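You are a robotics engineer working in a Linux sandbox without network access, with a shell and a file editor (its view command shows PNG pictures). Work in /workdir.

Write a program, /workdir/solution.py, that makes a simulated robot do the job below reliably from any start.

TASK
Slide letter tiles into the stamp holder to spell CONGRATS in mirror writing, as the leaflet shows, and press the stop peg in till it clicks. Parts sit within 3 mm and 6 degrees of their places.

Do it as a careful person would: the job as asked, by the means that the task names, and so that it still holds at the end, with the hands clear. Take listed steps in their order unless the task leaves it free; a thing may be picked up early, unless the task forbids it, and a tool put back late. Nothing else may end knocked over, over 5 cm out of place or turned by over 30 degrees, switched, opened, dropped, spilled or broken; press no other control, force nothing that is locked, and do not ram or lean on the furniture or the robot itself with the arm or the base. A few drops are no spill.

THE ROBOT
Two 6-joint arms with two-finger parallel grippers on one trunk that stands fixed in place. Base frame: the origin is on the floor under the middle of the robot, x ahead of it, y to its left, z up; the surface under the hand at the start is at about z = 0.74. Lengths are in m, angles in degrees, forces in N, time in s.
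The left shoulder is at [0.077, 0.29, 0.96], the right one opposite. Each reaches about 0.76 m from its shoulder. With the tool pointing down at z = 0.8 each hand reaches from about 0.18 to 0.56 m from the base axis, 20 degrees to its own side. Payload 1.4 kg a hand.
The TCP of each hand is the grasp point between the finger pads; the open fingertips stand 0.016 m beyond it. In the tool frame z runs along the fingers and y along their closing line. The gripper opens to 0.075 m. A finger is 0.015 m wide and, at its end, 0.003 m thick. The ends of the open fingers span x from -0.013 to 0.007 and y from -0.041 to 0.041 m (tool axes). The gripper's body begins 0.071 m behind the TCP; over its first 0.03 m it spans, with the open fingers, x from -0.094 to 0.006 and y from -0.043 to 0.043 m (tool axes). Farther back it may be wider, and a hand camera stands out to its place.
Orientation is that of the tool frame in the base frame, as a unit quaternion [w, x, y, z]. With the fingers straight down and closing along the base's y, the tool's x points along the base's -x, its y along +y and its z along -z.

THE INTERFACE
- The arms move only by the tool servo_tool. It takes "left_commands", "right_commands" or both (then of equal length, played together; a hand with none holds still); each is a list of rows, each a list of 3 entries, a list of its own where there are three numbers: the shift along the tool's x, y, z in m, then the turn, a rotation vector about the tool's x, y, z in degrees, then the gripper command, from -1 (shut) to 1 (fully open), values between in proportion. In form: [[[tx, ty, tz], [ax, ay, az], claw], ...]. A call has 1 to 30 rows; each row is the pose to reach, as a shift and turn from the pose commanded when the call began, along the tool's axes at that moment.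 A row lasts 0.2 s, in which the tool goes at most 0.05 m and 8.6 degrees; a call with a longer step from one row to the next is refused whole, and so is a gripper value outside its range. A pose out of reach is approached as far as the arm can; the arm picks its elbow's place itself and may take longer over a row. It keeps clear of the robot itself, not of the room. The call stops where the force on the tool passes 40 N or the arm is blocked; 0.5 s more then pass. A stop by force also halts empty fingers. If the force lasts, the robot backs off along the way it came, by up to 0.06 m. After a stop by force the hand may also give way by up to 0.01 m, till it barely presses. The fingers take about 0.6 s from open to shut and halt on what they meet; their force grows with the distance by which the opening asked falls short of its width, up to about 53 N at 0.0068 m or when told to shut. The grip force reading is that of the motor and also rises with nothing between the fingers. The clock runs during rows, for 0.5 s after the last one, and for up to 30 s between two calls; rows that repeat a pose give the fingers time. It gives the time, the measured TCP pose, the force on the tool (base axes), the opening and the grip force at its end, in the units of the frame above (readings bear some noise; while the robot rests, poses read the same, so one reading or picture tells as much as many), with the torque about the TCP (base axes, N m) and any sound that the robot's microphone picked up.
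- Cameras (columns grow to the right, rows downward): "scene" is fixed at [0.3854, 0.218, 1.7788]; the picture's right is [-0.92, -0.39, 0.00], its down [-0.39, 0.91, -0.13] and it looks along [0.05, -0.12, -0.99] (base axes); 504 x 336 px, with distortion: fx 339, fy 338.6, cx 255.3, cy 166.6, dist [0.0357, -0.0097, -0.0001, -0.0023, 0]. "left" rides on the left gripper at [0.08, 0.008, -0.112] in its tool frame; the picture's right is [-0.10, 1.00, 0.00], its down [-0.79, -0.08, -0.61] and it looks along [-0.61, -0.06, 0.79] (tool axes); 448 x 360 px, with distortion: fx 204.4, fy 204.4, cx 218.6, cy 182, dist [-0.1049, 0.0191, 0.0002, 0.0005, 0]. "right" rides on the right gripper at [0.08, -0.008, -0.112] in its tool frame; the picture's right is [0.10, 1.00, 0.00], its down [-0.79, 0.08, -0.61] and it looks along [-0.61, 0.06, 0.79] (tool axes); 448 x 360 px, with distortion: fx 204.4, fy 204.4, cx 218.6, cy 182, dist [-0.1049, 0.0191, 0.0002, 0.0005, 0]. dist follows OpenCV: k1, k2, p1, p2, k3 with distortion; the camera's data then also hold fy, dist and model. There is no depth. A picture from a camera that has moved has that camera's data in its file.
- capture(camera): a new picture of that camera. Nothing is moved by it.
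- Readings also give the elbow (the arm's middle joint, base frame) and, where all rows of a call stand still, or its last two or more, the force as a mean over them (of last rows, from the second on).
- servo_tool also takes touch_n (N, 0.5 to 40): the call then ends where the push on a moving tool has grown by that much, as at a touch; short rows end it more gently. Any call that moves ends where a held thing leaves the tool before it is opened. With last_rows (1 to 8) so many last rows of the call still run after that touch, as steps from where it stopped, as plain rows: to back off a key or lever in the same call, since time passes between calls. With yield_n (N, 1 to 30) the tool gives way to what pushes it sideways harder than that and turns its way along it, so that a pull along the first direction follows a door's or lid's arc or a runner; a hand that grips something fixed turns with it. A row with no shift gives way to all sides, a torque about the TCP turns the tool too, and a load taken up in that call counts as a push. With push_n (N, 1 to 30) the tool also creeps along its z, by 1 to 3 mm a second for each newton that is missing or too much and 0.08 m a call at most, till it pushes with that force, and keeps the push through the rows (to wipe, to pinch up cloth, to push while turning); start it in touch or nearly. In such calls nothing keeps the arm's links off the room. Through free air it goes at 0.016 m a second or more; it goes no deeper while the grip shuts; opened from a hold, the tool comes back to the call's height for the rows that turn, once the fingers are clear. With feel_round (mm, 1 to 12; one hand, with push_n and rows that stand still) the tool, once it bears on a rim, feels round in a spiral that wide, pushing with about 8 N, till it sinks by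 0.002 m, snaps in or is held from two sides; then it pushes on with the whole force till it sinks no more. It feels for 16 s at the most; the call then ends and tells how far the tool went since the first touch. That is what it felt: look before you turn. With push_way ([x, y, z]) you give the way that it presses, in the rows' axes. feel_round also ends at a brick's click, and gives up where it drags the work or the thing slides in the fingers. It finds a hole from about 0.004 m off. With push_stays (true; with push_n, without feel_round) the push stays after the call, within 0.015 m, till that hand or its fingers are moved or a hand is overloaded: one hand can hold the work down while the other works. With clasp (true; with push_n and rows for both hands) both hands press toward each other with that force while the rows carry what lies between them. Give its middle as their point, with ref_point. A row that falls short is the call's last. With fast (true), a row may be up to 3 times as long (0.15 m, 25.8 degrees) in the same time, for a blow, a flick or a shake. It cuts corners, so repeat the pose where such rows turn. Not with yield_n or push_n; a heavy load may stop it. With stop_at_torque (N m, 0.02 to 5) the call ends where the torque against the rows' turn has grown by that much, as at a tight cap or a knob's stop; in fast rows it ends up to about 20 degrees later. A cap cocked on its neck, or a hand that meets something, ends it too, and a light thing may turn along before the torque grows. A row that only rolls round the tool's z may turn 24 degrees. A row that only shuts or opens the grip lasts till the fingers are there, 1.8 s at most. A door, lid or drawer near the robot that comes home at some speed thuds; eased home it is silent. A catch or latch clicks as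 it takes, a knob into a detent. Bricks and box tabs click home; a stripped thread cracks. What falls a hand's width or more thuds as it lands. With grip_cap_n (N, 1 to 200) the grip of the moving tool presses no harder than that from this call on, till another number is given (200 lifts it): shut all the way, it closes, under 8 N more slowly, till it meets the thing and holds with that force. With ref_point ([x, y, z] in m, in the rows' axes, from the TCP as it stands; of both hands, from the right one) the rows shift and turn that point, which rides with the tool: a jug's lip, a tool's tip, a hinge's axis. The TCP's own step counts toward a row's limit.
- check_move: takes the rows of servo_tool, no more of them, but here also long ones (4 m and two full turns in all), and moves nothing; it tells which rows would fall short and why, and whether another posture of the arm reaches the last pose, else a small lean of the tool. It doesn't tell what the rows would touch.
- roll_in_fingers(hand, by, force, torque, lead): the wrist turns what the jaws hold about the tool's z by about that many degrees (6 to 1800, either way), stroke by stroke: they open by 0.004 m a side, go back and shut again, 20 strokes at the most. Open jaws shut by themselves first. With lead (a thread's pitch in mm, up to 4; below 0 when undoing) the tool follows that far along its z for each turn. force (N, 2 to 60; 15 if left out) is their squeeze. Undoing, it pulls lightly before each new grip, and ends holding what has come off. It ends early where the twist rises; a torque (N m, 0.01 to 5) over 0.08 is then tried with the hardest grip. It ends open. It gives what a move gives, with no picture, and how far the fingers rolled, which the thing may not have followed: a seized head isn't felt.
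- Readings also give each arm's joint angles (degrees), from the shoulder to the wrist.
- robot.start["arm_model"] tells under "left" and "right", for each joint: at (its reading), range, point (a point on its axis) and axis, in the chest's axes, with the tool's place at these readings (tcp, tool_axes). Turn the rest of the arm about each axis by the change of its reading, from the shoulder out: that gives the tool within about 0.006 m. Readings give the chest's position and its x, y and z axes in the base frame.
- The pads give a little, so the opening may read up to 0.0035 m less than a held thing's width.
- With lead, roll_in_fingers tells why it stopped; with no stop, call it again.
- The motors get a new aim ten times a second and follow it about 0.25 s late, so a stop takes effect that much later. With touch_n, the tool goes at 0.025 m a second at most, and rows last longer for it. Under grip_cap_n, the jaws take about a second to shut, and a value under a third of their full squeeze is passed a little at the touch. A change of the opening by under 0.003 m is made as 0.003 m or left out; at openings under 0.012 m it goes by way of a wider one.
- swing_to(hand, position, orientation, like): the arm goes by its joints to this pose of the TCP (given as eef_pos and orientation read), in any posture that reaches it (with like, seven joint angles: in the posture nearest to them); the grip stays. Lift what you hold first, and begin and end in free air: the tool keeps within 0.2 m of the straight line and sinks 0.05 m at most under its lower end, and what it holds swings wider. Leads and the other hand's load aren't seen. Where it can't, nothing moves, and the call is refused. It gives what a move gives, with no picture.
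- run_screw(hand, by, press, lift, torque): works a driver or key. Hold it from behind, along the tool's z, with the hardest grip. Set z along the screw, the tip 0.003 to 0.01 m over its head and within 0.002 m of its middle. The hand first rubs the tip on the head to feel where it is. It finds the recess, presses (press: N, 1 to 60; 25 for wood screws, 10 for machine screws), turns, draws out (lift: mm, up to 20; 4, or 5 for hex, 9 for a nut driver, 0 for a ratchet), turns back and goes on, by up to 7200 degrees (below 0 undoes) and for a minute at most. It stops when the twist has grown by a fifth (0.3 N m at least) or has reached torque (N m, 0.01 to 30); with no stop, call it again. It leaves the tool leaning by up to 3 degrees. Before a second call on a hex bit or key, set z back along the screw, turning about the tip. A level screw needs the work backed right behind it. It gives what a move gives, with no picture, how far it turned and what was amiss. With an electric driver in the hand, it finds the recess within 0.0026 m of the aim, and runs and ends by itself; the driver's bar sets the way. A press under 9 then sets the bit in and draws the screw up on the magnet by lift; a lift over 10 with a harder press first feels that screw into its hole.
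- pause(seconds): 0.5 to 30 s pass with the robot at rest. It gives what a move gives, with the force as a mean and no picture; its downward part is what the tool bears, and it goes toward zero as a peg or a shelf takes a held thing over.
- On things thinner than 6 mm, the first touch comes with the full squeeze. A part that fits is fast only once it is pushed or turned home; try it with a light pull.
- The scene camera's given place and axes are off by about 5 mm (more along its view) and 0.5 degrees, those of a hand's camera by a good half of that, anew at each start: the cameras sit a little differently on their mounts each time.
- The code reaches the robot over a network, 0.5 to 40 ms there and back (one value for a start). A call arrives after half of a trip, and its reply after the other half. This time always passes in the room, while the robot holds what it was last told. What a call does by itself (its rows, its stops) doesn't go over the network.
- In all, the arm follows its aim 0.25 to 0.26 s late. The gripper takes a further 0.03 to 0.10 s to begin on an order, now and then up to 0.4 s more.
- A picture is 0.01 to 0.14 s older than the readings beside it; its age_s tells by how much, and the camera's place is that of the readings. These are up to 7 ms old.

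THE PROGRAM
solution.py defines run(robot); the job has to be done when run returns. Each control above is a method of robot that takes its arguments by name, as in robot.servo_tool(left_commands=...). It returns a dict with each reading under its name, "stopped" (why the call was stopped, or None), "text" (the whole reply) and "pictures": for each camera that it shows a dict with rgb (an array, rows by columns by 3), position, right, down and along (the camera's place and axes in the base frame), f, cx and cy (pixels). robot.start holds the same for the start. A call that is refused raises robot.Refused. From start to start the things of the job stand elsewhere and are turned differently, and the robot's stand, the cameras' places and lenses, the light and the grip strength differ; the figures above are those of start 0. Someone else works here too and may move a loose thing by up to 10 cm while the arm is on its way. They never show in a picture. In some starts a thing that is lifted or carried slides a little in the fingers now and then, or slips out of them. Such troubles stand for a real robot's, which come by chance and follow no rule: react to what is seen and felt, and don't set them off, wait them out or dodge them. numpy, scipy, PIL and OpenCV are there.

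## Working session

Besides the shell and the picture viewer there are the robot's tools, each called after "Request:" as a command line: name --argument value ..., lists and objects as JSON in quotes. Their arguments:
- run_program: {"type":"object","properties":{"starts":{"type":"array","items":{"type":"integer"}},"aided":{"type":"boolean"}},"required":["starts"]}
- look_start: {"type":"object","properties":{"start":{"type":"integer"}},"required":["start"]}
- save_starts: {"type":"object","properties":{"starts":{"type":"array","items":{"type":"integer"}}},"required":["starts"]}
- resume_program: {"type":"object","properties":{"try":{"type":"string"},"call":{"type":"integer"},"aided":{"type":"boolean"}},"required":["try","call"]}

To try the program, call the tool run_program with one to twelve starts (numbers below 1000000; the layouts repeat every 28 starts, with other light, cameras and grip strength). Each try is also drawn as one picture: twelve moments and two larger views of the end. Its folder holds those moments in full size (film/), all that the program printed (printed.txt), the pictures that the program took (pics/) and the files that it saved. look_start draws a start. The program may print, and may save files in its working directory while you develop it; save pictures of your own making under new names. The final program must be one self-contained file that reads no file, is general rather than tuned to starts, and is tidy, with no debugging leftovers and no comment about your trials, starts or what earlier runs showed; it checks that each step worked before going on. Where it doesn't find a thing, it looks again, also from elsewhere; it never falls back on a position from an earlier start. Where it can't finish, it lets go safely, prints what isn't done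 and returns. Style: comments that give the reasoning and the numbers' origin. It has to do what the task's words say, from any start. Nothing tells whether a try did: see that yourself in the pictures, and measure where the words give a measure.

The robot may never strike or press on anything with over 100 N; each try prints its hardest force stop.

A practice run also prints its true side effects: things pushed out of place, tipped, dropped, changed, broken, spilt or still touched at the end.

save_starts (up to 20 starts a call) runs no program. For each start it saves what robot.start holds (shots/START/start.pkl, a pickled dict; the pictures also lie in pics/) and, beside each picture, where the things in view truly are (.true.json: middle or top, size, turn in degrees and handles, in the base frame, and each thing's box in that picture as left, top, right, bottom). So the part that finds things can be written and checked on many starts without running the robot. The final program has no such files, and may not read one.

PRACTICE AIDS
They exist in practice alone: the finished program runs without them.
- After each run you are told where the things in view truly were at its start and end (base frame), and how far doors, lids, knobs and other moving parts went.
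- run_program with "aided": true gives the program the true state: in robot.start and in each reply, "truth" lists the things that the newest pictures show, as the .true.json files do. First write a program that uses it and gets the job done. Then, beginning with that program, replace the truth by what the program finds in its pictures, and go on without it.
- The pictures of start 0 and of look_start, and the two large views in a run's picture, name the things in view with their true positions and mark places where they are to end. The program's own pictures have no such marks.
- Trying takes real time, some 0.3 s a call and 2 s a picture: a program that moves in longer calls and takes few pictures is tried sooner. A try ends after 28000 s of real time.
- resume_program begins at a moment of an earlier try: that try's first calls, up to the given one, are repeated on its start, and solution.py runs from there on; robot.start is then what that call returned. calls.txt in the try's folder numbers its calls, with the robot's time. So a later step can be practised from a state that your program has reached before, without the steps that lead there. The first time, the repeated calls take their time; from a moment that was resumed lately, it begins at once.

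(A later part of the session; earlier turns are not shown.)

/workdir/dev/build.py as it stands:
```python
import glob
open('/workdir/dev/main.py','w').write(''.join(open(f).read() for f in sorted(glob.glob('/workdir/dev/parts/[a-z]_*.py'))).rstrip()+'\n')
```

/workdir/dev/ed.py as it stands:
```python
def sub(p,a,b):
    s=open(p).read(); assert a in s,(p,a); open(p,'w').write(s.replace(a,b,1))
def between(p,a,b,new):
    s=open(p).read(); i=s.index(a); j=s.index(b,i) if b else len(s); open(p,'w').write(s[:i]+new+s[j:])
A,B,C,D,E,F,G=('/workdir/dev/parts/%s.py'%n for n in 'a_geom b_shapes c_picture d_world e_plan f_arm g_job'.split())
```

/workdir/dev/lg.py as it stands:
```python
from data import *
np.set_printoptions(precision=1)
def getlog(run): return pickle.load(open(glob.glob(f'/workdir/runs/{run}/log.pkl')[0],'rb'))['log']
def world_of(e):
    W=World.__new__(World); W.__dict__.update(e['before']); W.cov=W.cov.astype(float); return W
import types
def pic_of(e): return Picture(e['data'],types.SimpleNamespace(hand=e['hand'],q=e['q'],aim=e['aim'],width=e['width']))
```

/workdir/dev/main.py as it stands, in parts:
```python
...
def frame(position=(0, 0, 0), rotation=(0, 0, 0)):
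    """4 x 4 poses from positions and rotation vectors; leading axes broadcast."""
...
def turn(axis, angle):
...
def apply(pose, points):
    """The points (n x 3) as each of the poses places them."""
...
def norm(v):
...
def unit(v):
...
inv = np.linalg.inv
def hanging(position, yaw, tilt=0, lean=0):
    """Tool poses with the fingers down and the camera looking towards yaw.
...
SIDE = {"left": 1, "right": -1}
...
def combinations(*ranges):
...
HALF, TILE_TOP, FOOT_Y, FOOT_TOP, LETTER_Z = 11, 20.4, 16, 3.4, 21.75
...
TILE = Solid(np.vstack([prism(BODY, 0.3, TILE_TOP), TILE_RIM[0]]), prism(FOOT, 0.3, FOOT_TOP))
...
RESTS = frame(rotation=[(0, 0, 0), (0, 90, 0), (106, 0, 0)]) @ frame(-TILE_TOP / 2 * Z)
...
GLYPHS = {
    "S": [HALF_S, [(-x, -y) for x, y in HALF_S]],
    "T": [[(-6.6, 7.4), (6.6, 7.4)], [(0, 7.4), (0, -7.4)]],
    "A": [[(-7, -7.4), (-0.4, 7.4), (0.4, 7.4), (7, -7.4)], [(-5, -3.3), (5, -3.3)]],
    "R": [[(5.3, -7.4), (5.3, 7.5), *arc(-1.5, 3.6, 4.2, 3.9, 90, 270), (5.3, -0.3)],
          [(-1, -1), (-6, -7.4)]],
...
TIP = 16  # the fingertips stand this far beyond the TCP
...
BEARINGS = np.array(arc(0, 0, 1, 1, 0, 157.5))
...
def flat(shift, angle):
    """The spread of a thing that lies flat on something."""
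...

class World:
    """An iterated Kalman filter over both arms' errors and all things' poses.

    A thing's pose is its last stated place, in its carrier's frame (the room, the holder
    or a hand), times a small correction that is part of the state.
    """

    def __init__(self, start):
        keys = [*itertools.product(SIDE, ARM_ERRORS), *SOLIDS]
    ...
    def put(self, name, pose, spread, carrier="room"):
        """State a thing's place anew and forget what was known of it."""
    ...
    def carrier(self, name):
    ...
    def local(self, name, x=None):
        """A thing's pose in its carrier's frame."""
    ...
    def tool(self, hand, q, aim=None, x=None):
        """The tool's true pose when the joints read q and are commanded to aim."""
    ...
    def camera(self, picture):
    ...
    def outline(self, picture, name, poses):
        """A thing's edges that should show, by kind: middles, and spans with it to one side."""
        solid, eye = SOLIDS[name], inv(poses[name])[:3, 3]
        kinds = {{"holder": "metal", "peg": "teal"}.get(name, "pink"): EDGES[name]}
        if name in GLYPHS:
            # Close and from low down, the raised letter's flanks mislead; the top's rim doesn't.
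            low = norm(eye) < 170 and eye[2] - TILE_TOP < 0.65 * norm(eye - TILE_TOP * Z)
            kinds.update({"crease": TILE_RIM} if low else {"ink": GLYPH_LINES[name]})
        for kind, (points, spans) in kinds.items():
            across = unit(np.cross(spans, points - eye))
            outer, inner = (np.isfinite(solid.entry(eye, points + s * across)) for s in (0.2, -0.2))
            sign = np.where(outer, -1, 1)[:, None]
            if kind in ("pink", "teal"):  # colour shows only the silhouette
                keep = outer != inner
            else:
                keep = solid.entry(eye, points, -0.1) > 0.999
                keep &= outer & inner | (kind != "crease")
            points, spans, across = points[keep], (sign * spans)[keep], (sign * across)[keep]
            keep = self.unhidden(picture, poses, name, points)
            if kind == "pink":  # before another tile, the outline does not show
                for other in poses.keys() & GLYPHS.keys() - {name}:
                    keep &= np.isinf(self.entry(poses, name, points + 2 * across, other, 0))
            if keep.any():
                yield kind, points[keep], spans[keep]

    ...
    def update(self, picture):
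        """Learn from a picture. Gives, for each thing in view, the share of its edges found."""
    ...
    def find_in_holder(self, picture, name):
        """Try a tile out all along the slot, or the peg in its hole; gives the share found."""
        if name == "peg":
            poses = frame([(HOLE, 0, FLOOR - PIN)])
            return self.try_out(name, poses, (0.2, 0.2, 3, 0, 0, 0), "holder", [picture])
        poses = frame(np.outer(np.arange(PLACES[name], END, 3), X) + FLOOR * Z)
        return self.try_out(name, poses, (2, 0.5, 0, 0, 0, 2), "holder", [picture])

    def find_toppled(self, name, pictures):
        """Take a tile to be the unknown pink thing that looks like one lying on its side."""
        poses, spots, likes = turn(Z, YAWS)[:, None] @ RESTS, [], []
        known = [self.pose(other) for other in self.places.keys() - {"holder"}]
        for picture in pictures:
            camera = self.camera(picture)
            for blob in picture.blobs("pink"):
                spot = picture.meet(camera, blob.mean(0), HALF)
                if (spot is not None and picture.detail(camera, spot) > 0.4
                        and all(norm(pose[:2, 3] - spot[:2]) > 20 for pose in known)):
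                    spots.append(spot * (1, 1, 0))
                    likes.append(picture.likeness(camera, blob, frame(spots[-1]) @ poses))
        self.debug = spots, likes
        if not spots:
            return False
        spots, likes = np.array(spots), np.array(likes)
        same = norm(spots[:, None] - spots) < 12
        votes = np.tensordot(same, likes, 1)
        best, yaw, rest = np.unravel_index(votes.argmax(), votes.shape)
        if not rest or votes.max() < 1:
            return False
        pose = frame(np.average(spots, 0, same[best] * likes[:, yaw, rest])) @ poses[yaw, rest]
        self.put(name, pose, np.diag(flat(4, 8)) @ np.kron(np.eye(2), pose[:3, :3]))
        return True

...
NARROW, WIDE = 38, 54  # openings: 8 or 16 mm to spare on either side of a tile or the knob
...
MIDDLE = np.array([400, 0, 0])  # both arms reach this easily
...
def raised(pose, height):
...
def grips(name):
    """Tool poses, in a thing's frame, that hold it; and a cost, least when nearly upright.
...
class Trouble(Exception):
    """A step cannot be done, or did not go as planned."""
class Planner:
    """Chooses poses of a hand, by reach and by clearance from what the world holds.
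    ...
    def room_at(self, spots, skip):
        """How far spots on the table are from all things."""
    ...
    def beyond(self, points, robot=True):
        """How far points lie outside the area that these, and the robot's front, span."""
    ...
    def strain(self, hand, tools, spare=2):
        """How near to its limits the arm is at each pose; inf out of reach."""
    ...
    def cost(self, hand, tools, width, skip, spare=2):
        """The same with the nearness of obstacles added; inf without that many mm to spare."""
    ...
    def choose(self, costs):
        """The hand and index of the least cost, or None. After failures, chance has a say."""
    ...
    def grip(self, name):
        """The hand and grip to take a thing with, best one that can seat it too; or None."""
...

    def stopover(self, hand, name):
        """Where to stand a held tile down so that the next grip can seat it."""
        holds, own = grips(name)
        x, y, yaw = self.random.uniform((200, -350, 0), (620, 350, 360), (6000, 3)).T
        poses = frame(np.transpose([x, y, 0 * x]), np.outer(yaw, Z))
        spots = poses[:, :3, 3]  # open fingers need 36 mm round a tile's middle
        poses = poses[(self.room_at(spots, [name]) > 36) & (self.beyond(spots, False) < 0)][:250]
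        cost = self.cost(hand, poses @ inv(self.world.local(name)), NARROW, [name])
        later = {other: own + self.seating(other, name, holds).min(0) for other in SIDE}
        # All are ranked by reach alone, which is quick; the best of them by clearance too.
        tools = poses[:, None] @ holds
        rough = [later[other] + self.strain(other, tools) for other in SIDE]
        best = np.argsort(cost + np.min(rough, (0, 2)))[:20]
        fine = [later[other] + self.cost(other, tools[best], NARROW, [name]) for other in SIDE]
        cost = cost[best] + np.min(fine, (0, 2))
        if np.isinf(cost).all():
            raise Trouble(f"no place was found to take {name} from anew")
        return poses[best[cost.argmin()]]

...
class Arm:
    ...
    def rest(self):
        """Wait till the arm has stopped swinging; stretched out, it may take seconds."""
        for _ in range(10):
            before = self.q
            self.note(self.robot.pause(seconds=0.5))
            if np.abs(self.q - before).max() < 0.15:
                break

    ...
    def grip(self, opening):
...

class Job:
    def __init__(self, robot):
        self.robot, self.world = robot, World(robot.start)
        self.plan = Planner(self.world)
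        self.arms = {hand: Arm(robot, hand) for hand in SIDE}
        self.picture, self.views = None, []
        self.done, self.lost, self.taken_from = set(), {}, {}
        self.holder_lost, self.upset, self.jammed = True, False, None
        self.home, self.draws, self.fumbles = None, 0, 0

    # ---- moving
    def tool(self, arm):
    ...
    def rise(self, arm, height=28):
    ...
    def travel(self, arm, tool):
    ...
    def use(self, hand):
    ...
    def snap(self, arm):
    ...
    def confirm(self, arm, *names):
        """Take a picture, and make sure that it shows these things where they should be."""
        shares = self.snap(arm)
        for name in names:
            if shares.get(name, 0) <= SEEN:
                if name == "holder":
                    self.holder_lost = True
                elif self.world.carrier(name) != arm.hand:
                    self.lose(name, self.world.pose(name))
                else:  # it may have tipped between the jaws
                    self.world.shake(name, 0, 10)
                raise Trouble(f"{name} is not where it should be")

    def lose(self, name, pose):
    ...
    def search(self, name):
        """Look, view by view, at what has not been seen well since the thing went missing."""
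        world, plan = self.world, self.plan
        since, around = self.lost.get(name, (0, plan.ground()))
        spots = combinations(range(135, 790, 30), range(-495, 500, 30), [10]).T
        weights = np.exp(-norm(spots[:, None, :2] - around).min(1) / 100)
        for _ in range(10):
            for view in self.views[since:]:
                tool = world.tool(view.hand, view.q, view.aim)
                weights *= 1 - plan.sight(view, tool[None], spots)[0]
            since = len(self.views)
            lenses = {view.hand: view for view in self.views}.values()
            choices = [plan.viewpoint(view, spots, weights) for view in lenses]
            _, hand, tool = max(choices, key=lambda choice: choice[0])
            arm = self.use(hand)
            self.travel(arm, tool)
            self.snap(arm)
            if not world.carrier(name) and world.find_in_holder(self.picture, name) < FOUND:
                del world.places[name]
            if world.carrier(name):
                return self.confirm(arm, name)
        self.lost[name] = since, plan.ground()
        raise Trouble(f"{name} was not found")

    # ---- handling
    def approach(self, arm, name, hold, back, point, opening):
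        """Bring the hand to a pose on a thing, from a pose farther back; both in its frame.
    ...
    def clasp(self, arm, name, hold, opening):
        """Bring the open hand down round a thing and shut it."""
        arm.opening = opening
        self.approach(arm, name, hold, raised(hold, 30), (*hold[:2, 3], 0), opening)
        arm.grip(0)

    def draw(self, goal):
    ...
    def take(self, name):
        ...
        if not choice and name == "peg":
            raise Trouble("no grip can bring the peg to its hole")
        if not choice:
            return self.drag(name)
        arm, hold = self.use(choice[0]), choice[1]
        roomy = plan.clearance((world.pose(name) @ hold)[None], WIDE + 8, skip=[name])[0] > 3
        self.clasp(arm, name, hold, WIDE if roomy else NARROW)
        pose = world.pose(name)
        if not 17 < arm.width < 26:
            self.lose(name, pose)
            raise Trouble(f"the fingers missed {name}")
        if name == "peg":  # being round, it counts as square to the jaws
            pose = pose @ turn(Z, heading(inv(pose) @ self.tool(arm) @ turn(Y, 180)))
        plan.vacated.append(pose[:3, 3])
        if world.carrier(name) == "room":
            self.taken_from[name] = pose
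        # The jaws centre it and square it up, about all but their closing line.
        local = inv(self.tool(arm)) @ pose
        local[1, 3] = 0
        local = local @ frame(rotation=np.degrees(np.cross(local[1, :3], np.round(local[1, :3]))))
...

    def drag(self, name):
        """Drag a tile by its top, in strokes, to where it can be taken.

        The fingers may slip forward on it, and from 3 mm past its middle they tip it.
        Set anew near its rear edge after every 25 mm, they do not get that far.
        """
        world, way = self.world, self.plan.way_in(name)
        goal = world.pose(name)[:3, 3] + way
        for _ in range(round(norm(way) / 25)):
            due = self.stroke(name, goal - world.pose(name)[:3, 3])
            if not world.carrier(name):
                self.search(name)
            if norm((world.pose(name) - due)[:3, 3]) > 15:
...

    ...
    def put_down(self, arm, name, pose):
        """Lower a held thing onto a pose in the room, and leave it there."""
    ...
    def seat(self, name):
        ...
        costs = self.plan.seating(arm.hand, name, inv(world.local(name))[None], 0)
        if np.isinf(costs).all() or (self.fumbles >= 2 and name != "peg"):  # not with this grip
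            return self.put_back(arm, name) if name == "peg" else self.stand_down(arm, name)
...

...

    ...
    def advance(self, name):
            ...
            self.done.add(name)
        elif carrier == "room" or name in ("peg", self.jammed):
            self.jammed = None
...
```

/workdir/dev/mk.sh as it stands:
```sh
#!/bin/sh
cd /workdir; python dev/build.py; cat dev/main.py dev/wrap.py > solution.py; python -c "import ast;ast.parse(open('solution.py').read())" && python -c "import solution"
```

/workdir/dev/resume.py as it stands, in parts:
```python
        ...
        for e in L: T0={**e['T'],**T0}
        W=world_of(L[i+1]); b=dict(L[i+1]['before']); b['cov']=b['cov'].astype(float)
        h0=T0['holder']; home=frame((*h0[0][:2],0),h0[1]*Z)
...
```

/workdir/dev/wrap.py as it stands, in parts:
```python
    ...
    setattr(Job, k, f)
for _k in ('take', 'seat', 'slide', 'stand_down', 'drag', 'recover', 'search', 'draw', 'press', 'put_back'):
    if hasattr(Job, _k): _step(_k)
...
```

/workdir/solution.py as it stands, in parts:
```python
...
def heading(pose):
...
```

```bash
cd /workdir/dev; ls ../runs/*start258/log.pkl; grep -l "was not found" ../runs/0[3-6]*/printed.txt; ls ../runs/050_start258; grep -c . ../runs/050_start258/calls.txt; cat ../runs/050_start258/printed.txt | uniq -c; for r in 051 052; do sh sm.sh ${r}_start258 | cut -c1-200 | head -5; done; sed -n '/def responses/,$p' parts/c_picture.py
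```

```text
../runs/051_start258/log.pkl
../runs/052_start258/log.pkl
../runs/035_start91/printed.txt
../runs/050_start258/printed.txt
../runs/058_start315/printed.txt
../runs/063_start371/printed.txt
calls.txt
film
film.png
pics
printed.txt
solution.py
523
      8 S was not found
      1 Not put in: S, T, A, R, G, N, O, C, peg
#### 051_start258 su, S:se,t,
    raise KeyError
KeyError
end {}
cpu 15 calls 113
#### 052_start258 su, S:se,dr, R:dr,se, C:dr,
end {}
cpu 36 calls 264
    def responses(self, kind, pixels, spans, normals, offsets):
        """How clearly an edge of this kind lies at each offset along each normal; 1 will do.

        Contrast is taken relative to the light there, so that shadows do not matter. The
        divisors are the faintest contrasts that stand out from a picture's grain.
        """
        along = np.linspace(-0.35, 0.35, 5)[:, None] * spans[:, None, None]
        spots = pixels[:, None, None] + offsets[:, None, None] * normals[:, None, None] + along
        light = self.sample(self.light, spots).mean(2)

        def slope(profile, sigma, order):
            per_step = ndimage.gaussian_filter1d(profile, sigma / STEP, 1, order, mode="nearest")
            return per_step / STEP**order

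        ambient = light.mean(1, keepdims=True) + 12
        if kind == "metal":  # shiny: a step either way, or a thin line
            return np.hypot(slope(light, 0.6, 1), 1.3 * slope(light, 0.75, 2)) / ambient / 0.025
        if kind == "ink":
            return slope(light, 1.0, 2) / ambient / 0.04
        if kind == "crease":
            return np.abs(slope(light, 0.7, 1)) / ambient / 0.04
        # A coloured thing's outline. In the hand's shadow, brightness tells more than colour.
        colour = self.sample(self.red, spots).mean(2) * (1 if kind == "pink" else -1)
        fading = np.maximum(-slope(colour, 0.7, 1), 0)
        return np.hypot(fading / 0.03, slope(light, 0.7, 1) / 0.06) / ambient
```

```bash
cd /workdir/dev; python - <<'E'
from ed import *
sub(D,'''        self.debug = spots, likes
''','')
sub(D,'''        if name in GLYPHS:
            # Close''','''        if name in GLYPHS and upright(self.camera(picture) @ poses[name]):
            # Close''')
sub(D,'''class World:''','''def upright(pose):
    return pose[2, 2] > 0.5


class World:''')
sub(D,'''        """Take a tile to be the unknown pink thing that looks like one lying on its side."""
''','''        """Take a tile to be the unknown pink thing that looks like one lying on its side.

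        All pictures of a spot vote on its pose; the one that is right gets 1.1 or more.
        """
''')
sub(E,'''    def stopover(self, hand, name):
        """Where to stand a held tile down so that the next grip can seat it."""
        holds, own = grips(name)
        x, y, yaw = self.random.uniform((200, -350, 0), (620, 350, 360), (6000, 3)).T
        poses = frame(np.transpose([x, y, 0 * x]), np.outer(yaw, Z))
        spots = poses[:, :3, 3]  # open fingers need 36 mm round a tile's middle
        poses = poses[(self.room_at(spots, [name]) > 36) & (self.beyond(spots, False) < 0)][:250]
''','''    def vacancies(self, name):
        """Poses among the things, drawn by chance, where a tile may stand."""
        x, y, yaw = self.random.uniform((200, -350, 0), (620, 350, 360), (6000, 3)).T
        poses = frame(np.transpose([x, y, 0 * x]), np.outer(yaw, Z))
        spots = poses[:, :3, 3]  # open fingers need 36 mm round a tile's middle
        return poses[(self.room_at(spots, [name]) > 36) & (self.beyond(spots, False) < 0)][:250]

    def righting(self, name):
        """The hand and grip for a toppled tile, and the pose to let it go in.

        The hand can tilt by some 90 degrees in all, and from 30 degrees short of upright
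        the tile falls on its foot. Failing that, it is only laid down nearer.
        """
        pose = self.world.pose(name)
        top, middle = pose[:3, 2], apply(pose, [TILE_TOP / 2 * Z])[0]
        ahead, fallen = np.degrees([np.arctan2(top[1], top[0]), np.arccos(top[2])])
        yaw, tilt = combinations((ahead, ahead + 180), range(-50, 56, 5))
        tools = hanging(middle, yaw, tilt) @ frame((1 - TIP) * Z)
        holds, short = inv(pose) @ tools, np.array([0, 15, 30, fallen])
        rests = turn(unit(np.cross(top, Z)), fallen - short) @ frame(-middle) @ pose
        rests = raised(rests, -apply(rests, TILE.corners)[..., 2].min(1))
        goals, costs = self.vacancies(name)[:, None] @ rests, {}
        own = (short / 20) ** 2 + norm(goals[..., :3, 3] - MIDDLE) / 100
        for hand in SIDE:
            taking = self.cost(hand, tools, WIDE, [name]) + self.strain(hand, raised(tools, 30), -2)
            costs[hand] = taking[:, None, None] + own
            for k in np.flatnonzero(np.isfinite(taking)):
                leaving = self.cost(hand, goals.reshape(-1, 4, 4) @ holds[k], NARROW, [name])
                costs[hand][k] += leaving.reshape(own.shape)
        choice = self.choose(costs)
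        if not choice:
            raise Trouble(f"{name} lies on its side, where no hand can take it")
        k, goal = divmod(choice[1], own.size)
        return choice[0], holds[k], goals.reshape(-1, 4, 4)[goal]

    def stopover(self, hand, name):
        """Where to stand a held tile down so that the next grip can seat it."""
        (holds, own), poses = grips(name), self.vacancies(name)
''')
sub(G,'''        self.approach(arm, name, hold, raised(hold, 30), (*hold[:2, 3], 0), opening)
        arm.grip(0)
''','''        back = frame(30 * self.world.pose(name)[2, :3]) @ hold  # straight up, in its frame
        self.approach(arm, name, hold, back, (*hold[:2, 3], 0), opening)
        arm.grip(0)
        if name != "holder" and not 17 < arm.width < 26:
            self.lose(name, self.world.pose(name))
            raise Trouble(f"the fingers missed {name}")
''')
sub(G,'''        if not 17 < arm.width < 26:
            self.lose(name, pose)
            raise Trouble(f"the fingers missed {name}")
        if name == "peg":''','''        if name == "peg":''')
sub(G,'''    def drag(self, name):''','''    def stand_up(self, name):
        """Set a toppled tile back on its foot. Which way round it then stands, is read anew."""
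        world, (hand, hold, goal) = self.world, self.plan.righting(name)
        arm = self.use(hand)
        self.clasp(arm, name, hold, WIDE)
        self.taken_from[name], self.fumbles = world.pose(name), FUMBLES
        world.put(name, inv(self.tool(arm)) @ world.pose(name), np.ones(6), hand)
        self.rise(arm)
        self.travel(arm, raised(goal, 25) @ inv(world.local(name)))
        self.put_down(arm, name, goal)
        self.lose(name, goal)

    def drag(self, name):''')
sub(G,'''(self.fumbles >= 2 and name != "peg"):  # not with this grip''','''(self.fumbles >= FUMBLES and name != "peg"):''')
sub(G,'''

class Job:''','''FUMBLES = 2  # after as many troubles with a tile in hand, it is stood down and taken anew


class Job:''')
sub(G,'''        for _ in range(10):
            for view in self.views[since:]:''','''        pictures = []
        for _ in range(10):
            for view in self.views[since:]:''')
sub(G,'''            self.snap(arm)
            if not world.carrier(name) and''','''            self.snap(arm)
            pictures.append(self.picture)
            if not world.carrier(name) and''')
sub(G,'''        raise Trouble(f"{name} was not found")
''','''        if name == "peg" or not world.find_toppled(name, pictures):
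            raise Trouble(f"{name} was not found")
''')
sub(G,'''        elif carrier == "room" or name in''','''        elif not upright(self.world.pose(name)):
            self.stand_up(name)
        elif carrier == "room" or name in''')
E
python build.py; awk 'length>100' main.py; grep -n "def turn" -A3 parts/a_geom.py; sed -i "s/'press', 'put_back')/'press', 'put_back', 'stand_up')/" wrap.py
cat > t87.py <<'E'
from lg import *
L=[e for e in getlog('063_start371') if e['kind']=='snap']
g=[e for e in L if 324<e['n']<365]; W=world_of(g[-1]); W.places.pop('R',None); print(W.find_toppled('R',[pic_of(e) for e in g])); print(W.pose('R'))
P=Planner(W); P.wall=(unit(np.array([1.,1,0])),604); P.vacated=[np.array(v) for v in ([464,-39,0],[271,-117,0],[533,-14,0],[227,-25,0],[722,39,0],[532,153,0])]
for e in L:
    if e['n'] in (326,329,346,360): 
        W2=world_of(e); W2.put('R',W.pose('R'),np.diag(flat(4,8))@np.kron(np.eye(2),W.pose('R')[:3,:3])); print(e['n'],W2.update(pic_of(e)).get('R'),W2.pose('R')[:3,3],W2.pose('R')[:3,2])
def rep():
    t=time.time()
    try: h,hold,goal=P.righting('R')
    except Trouble: return 'none'
    a,b=W.pose('R')@hold,goal@hold
    return f'{h[0]} short {np.degrees(np.arccos(min(goal[2,2],1))):.0f} tilts {np.degrees(np.arccos(-a[2,2])):.0f},{np.degrees(np.arccos(-b[2,2])):.0f} {goal[:2,3].round()} {time.time()-t:.1f}s'
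print(rep())
for pos in ((436,-78,0),(330,50,0),(600,-40,0)):
    for r in (1,2):
        out=[]
        for yaw in range(0,360,60):
            W.put('R',frame(pos,yaw*Z)@RESTS[r],np.ones(6)); out.append(rep().split(' tilts')[0])
        print(pos,r,out)
E
python t87.py
```

```text
        """From 0 to 1, how like a tile's at each pose a blob's outline is, but for shift and size."""
37:def turn(axis, angle):
38-    return frame(rotation=np.multiply.outer(angle, axis))
39-
40-
True
[[ -0.8  -0.2  -0.6 436.9]
 [ -0.6   0.2   0.8 -85.1]
 [  0.    1.   -0.3  16.3]
 [  0.    0.    0.    1. ]]
326 1.0 [436.2 -85.9  16.3] [-0.5  0.8 -0.3]
329 1.0 [436.2 -86.   16.3] [-0.5  0.8 -0.3]
346 None [436.9 -85.1  16.3] [-0.6  0.8 -0.3]
360 0.975 [435.9 -85.8  16.3] [-0.5  0.8 -0.3]
l short 15 tilts 50,41 [398.  56.] 2.4s
(436, -78, 0) 1 ['r short 30', 'l short 15', 'l short 15', 'r short 15', 'r short 15', 'r short 15']
(436, -78, 0) 2 ['r short 30', 'r short 30', 'r short 106', 'l short 15', 'l short 15', 'r short 15']
(330, 50, 0) 1 ['l short 30', 'l short 15', 'l short 15', 'r short 30', 'l short 15', 'r short 15']
(330, 50, 0) 2 ['r short 15', 'r short 30', 'l short 30', 'l short 15', 'r short 15', 'l short 15']
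(600, -40, 0) 1 ['r short 90', 'none', 'l short 15', 'l short 15', 'none', 'l short 90']
(600, -40, 0) 2 ['none', 'l short 106', 'r short 106', 'none', 'l short 15', 'r short 15']
```

```bash
cd /workdir/dev; python - <<'E'
from ed import *
sub(C,'''"""From 0 to 1, how like a tile's at each pose a blob's outline is, but for shift and size."""''','''"""From 0 to 1, how like a blob's outline is to a tile's at each pose, wherever it lies.

        That of the right pose is off by about 2 % of its size.
        """''')
sub('/workdir/dev/resume.py',"        W=world_of(L[i+1]);","""        if not T0:
            W0=world_of([e for e in L if e['where']!='survey'][0]); T0={n:(W0.pose(n)[:3,3],heading(W0.pose(n)),0,0) for n in W0.places}
        W=world_of(L[i+1]);""")
E
python resume.py 063_start371:R:323
cat >> ../solution.py <<'E'
_fin2 = Job.finish
Job.finish = lambda s, name: name != 'R' or _fin2(s, name)
E
```

```text
063_start371:R:323 call 323 time 570.2
```

Request:
resume_program --try "063_start371" --call 323

```text
start 371: the program ran to its end; ended at 890 s after 158 calls; force stops 0; side effects: none; picture: runs/064_start371/film.png
truly, at the start (base frame, m): stamp holder middle [0.627, 0.096, 0.751], turned -31.0 degrees; letter s tile middle [0.464, -0.039, 0.752], turned -97.0 degrees; letter t tile middle [0.271, -0.117, 0.752], turned -110.0 degrees; letter a tile middle [0.533, -0.014, 0.752], turned -72.0 degrees; letter r tile middle [0.227, -0.025, 0.752], turned 124.0 degrees; letter g tile middle [0.395, 0.113, 0.752], turned -82.0 degrees; letter n tile middle [0.382, -0.114, 0.752], turned -140.0 degrees; letter o tile middle [0.39, -0.213, 0.752], turned 130.0 degrees; letter c tile middle [0.283, -0.054, 0.752], turned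 -84.0 degrees; teal stop peg middle [0.278, -0.275, 0.761], turned 145.0 degrees; letter y tile middle [0.332, -0.24, 0.752], turned -119.0 degrees; peg block middle [0.278, -0.275, 0.747], turned -125.0 degrees; letter e tile middle [0.516, 0.042, 0.752], turned -144.0 degrees; stamp leaflet middle [0.678, -0.24, 0.873], turned -143.0 degrees
truly, at the end (base frame, m): stamp holder middle [0.522, 0.106, 0.751], turned -31.0 degrees; letter s tile middle [0.445, 0.152, 0.766], turned -31.0 degrees; letter t tile middle [0.464, 0.141, 0.766], turned -31.0 degrees; letter a tile middle [0.482, 0.13, 0.766], turned -31.0 degrees; letter r tile middle [0.501, 0.118, 0.766], turned -31.0 degrees; letter g tile middle [0.395, 0.113, 0.752], turned -82.0 degrees; letter n tile middle [0.382, -0.114, 0.752], turned -140.0 degrees; letter o tile middle [0.39, -0.213, 0.752], turned 130.0 degrees; letter c tile middle [0.283, -0.054, 0.752], turned -84.0 degrees; teal stop peg middle [0.278, -0.275, 0.761], turned 145.0 degrees; peg block middle [0.278, -0.275, 0.747], turned -125.0 degrees; letter y tile middle [0.332, -0.24, 0.752], turned -119.0 degrees
```

```bash
cd /workdir; cp dev/main.py solution.py; cat runs/064_start371/trace.txt | sed 's/share //; s/  */ /g; s/ F \[.*//' | cut -c1-130 | head -60
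```

```text
resumed 063_start371:R:323 570.2 570.2
 326 _init2 l w38.0
 328 _init2 r w0.0
== search ['R'] at call 328
 335 search l R w38.0
 341 search r R w0.0
 345 search r R w0.0
 349 search r R w0.0
 355 search l R w38.0
 360 search r R w0.0
 363 search r R w0.0
 369 search l R w38.0
 372 search l R w38.0
 379 search r R w0.0
== stand_up ['R'] at call 379
 386 approach l R w54.0 0.89 h -1.00 est [ 29.8 -207.2 16.3 64.3 -101.4 -76.4]
 390 approach l R w54.0 0.91 h -1.00 est [ 30.1 -207.5 16.3 64.3 -101.5 -76.5]
== search ['R'] at call 397
 404 search r R w0.0 0.90 h 0.86 est [ -38.4 -103.3 0. 0. 0. -17.3]
 406 search r R w0.0 0.90 h 0.89 est [ -38.3 -103.2 0. 0. 0. -17.4]
== take ['R'] at call 406
 413 approach l R w54.0 1.00 h 0.80 est [ -38.4 -103. 0. 0. 0. -17.6]
 416 approach l R w54.0 1.00 h 0.77 est [ -38.5 -103. 0. 0. 0. -17.7]
 420 take l R w21.0 0.95 h 0.75 inhand [ 8.3 -0. 25. ]
== seat ['R'] at call 420
 423 seat l R w21.0 0.97 h 0.94 est [106.8 -3. 49.3 0. -0.7 -0.6]
 426 seat l R w21.0 0.84 h 0.85 est [101. -3.6 19.2 -0.2 0.7 -0.4]
 431 seat l R w21.0 0.95 h 0.79 est [101.5 -0.2 20.8 0.1 0.9 -0.3]
 435 seat l R w21.0 0.97 h 0.83 est [105. 0.9 21.8 0.3 0.2 -0.4]
 438 seat l R w21.0 0.97 h 0.87 est [105.7 0.8 21.9 -0.1 0. 0.3]
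 442 seat l R w21.0 1.00 h 0.76 est [104.2 1.2 15.1 0.1 0.2 0. ]
 447 let_go l R w38.0 0.97 h 0.93 est [105.3 1.1 14. 0. 0. -0.3]
== slide ['R'] at call 447
 454 slide r R w54.4 0.98 h 0.93 est [105.3 1.1 14. 0. 0. -0. ]
 472 slide r R w54.4 0.93 h 0.86 est [-24.1 -0.3 14. 0. 0. -0.2]
 474 slide r R w54.4 0.93 h 0.87 est [-24.1 -0.3 14. 0. 0. -0.5]
end {}
cpu 14 calls 477
```

```bash
cd /workdir/dev; python build.py; sed -n 1,20p main.py; for f in b_shapes c_picture d_world g_job; do diff parts_057/$f.py parts/$f.py | grep '^>' | cut -c3-; done; awk 'length>100' main.py; python -m pyflakes main.py 2>&1 | head; wc -l main.py; python - <<'E'
import cv2,glob,numpy as np
fs=sorted(glob.glob('/workdir/runs/064_start371/pics/*.png'),key=lambda f:int(f.split('/')[-1].split('_')[0]))
print([f.split('/')[-1] for f in fs][:22])
E
```

```text
"""Set CONGRATS in mirror writing in the stamp holder and lock it with the stop peg.

The arms are soft and read their pose wrongly by degrees, while a tile fits the holder
with under 2 mm to spare. So one Kalman filter (World) learns the arms' errors and the
things' places together from the hand cameras, and every step is aimed, and afterwards
checked, by a picture.

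Lengths are in mm and angles in degrees. The room frame is the base frame, but with
z counted from the table top.
"""
import contextlib
import itertools

import cv2
import numpy as np
from scipy import ndimage
from scipy.spatial import ConvexHull
from scipy.spatial.transform import Rotation

# ---------------------------------------------------------------------------- poses
# It stands, or lies on a flat side, or on the edges of its foot and its top.
RESTS = frame(rotation=[(0, 0, 0), (0, 90, 0), (106, 0, 0)]) @ frame(-TILE_TOP / 2 * Z)
RESTS[:, 2, 3] -= apply(RESTS, TILE.corners)[..., 2].min(1)
    def likeness(self, camera, blob, poses):
        """From 0 to 1, how like a blob's outline is to a tile's at each pose, wherever it lies.

        That of the right pose is off by about 2 % of its size.
        """
        ways = np.vstack([BEARINGS, -BEARINGS])
        due = (self.project(apply(inv(camera) @ poses, TILE.corners)) @ ways.T).max(-2)
        miss = (blob @ ways.T).max(0) - due
        miss -= miss @ ways @ ways.T / len(BEARINGS)
        size = np.ptp(blob @ ways.T, axis=0).mean()
        return np.exp(-(miss.var(-1) + (miss.mean(-1) / 5) ** 2) / (0.03 * size) ** 2)

def upright(pose):
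    return pose[2, 2] > 0.5


        if name in GLYPHS and upright(self.camera(picture) @ poses[name]):

    def find_toppled(self, name, pictures):
        """Take a tile to be the unknown pink thing that looks like one lying on its side.

        All pictures of a spot vote on its pose; the one that is right gets 1.1 or more.
        """
        poses, spots, likes = turn(Z, YAWS)[:, None] @ RESTS, [], []
        known = [self.pose(other) for other in self.places.keys() - {"holder"}]
        for picture in pictures:
            camera = self.camera(picture)
            for blob in picture.blobs("pink"):
                spot = picture.meet(camera, blob.mean(0), HALF)
                if (spot is not None and picture.detail(camera, spot) > 0.4
                        and all(norm(pose[:2, 3] - spot[:2]) > 20 for pose in known)):
                    spots.append(spot * (1, 1, 0))
                    likes.append(picture.likeness(camera, blob, frame(spots[-1]) @ poses))
        if not spots:
            return False
        spots, likes = np.array(spots), np.array(likes)
        same = norm(spots[:, None] - spots) < 12
        votes = np.tensordot(same, likes, 1)
        best, yaw, rest = np.unravel_index(votes.argmax(), votes.shape)
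        if not rest or votes.max() < 1:
            return False
        pose = frame(np.average(spots, 0, same[best] * likes[:, yaw, rest])) @ poses[yaw, rest]
        self.put(name, pose, np.diag(flat(4, 8)) @ np.kron(np.eye(2), pose[:3, :3]))
        return True
FUMBLES = 2  # after as many troubles with a tile in hand, it is stood down and taken anew
                else:  # it may have tipped between the jaws
                    self.world.shake(name, 0, 10)
        pictures = []
            pictures.append(self.picture)
        if name == "peg" or not world.find_toppled(name, pictures):
            raise Trouble(f"{name} was not found")
        back = frame(30 * self.world.pose(name)[2, :3]) @ hold  # straight up, in its frame
        self.approach(arm, name, hold, back, (*hold[:2, 3], 0), opening)
        if name != "holder" and not 17 < arm.width < 26:
            self.lose(name, self.world.pose(name))
            raise Trouble(f"the fingers missed {name}")
    def stand_up(self, name):
        """Set a toppled tile back on its foot. Which way round it then stands, is read anew."""
        world, (hand, hold, goal) = self.world, self.plan.righting(name)
        arm = self.use(hand)
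        self.clasp(arm, name, hold, WIDE)
        self.taken_from[name], self.fumbles = world.pose(name), FUMBLES
        world.put(name, inv(self.tool(arm)) @ world.pose(name), np.ones(6), hand)
        self.rise(arm)
        self.travel(arm, raised(goal, 25) @ inv(world.local(name)))
        self.put_down(arm, name, goal)
        self.lose(name, goal)

        if np.isinf(costs).all() or (self.fumbles >= FUMBLES and name != "peg"):
            elif name:  # a picture can misjudge the round peg's tilt by 8 degrees
                self.world.shake(name, 4, 2 if name == "peg" else 10)
        elif not upright(self.world.pose(name)):
            self.stand_up(name)
python3.13: No module named pyflakes
2065 main.py
['363_right.png', '364_left.png', '365_right.png', '366_left.png', '367_right.png', '370_left.png', '372_right.png', '379_left.png', '386_right.png', '390_right.png', '394_right.png', '401_left.png', '406_right.png', '409_right.png', '416_left.png', '419_left.png', '426_right.png', '434_left.png', '438_left.png', '453_right.png', '455_right.png', '462_left.png']
```

```bash
cd /workdir/dev; python - <<'E'
from ed import *
sub(D,'''        self.put(name, pose, np.diag(flat(4, 8)) @ np.kron(np.eye(2), pose[:3, :3]))
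''','''        axes = np.kron(np.eye(2), pose[:3, :3])  # the room's, in the tile's frame
        self.put(name, pose, np.diag(flat(4, 8)) @ axes)
''')
sub(C,'''        miss -= miss @ ways @ ways.T / len(BEARINGS)
''','''        miss -= miss @ ways @ ways.T / len(BEARINGS)  # what a mere shift explains
''')
E
python build.py; python t87.py | head -11 | tail -5; cd ..; cp dev/main.py solution.py; rm -f trace.txt log.pkl; python -c "import solution"
```

```text
329 1.0 [436.2 -86.   16.3] [-0.5  0.8 -0.3]
346 None [436.9 -85.1  16.3] [-0.6  0.8 -0.3]
360 0.975 [435.9 -85.8  16.3] [-0.5  0.8 -0.3]
l short 15 tilts 50,41 [398.  56.] 2.1s
(436, -78, 0) 1 ['r short 30', 'l short 15', 'l short 15', 'r short 15', 'r short 15', 'r short 15']
```

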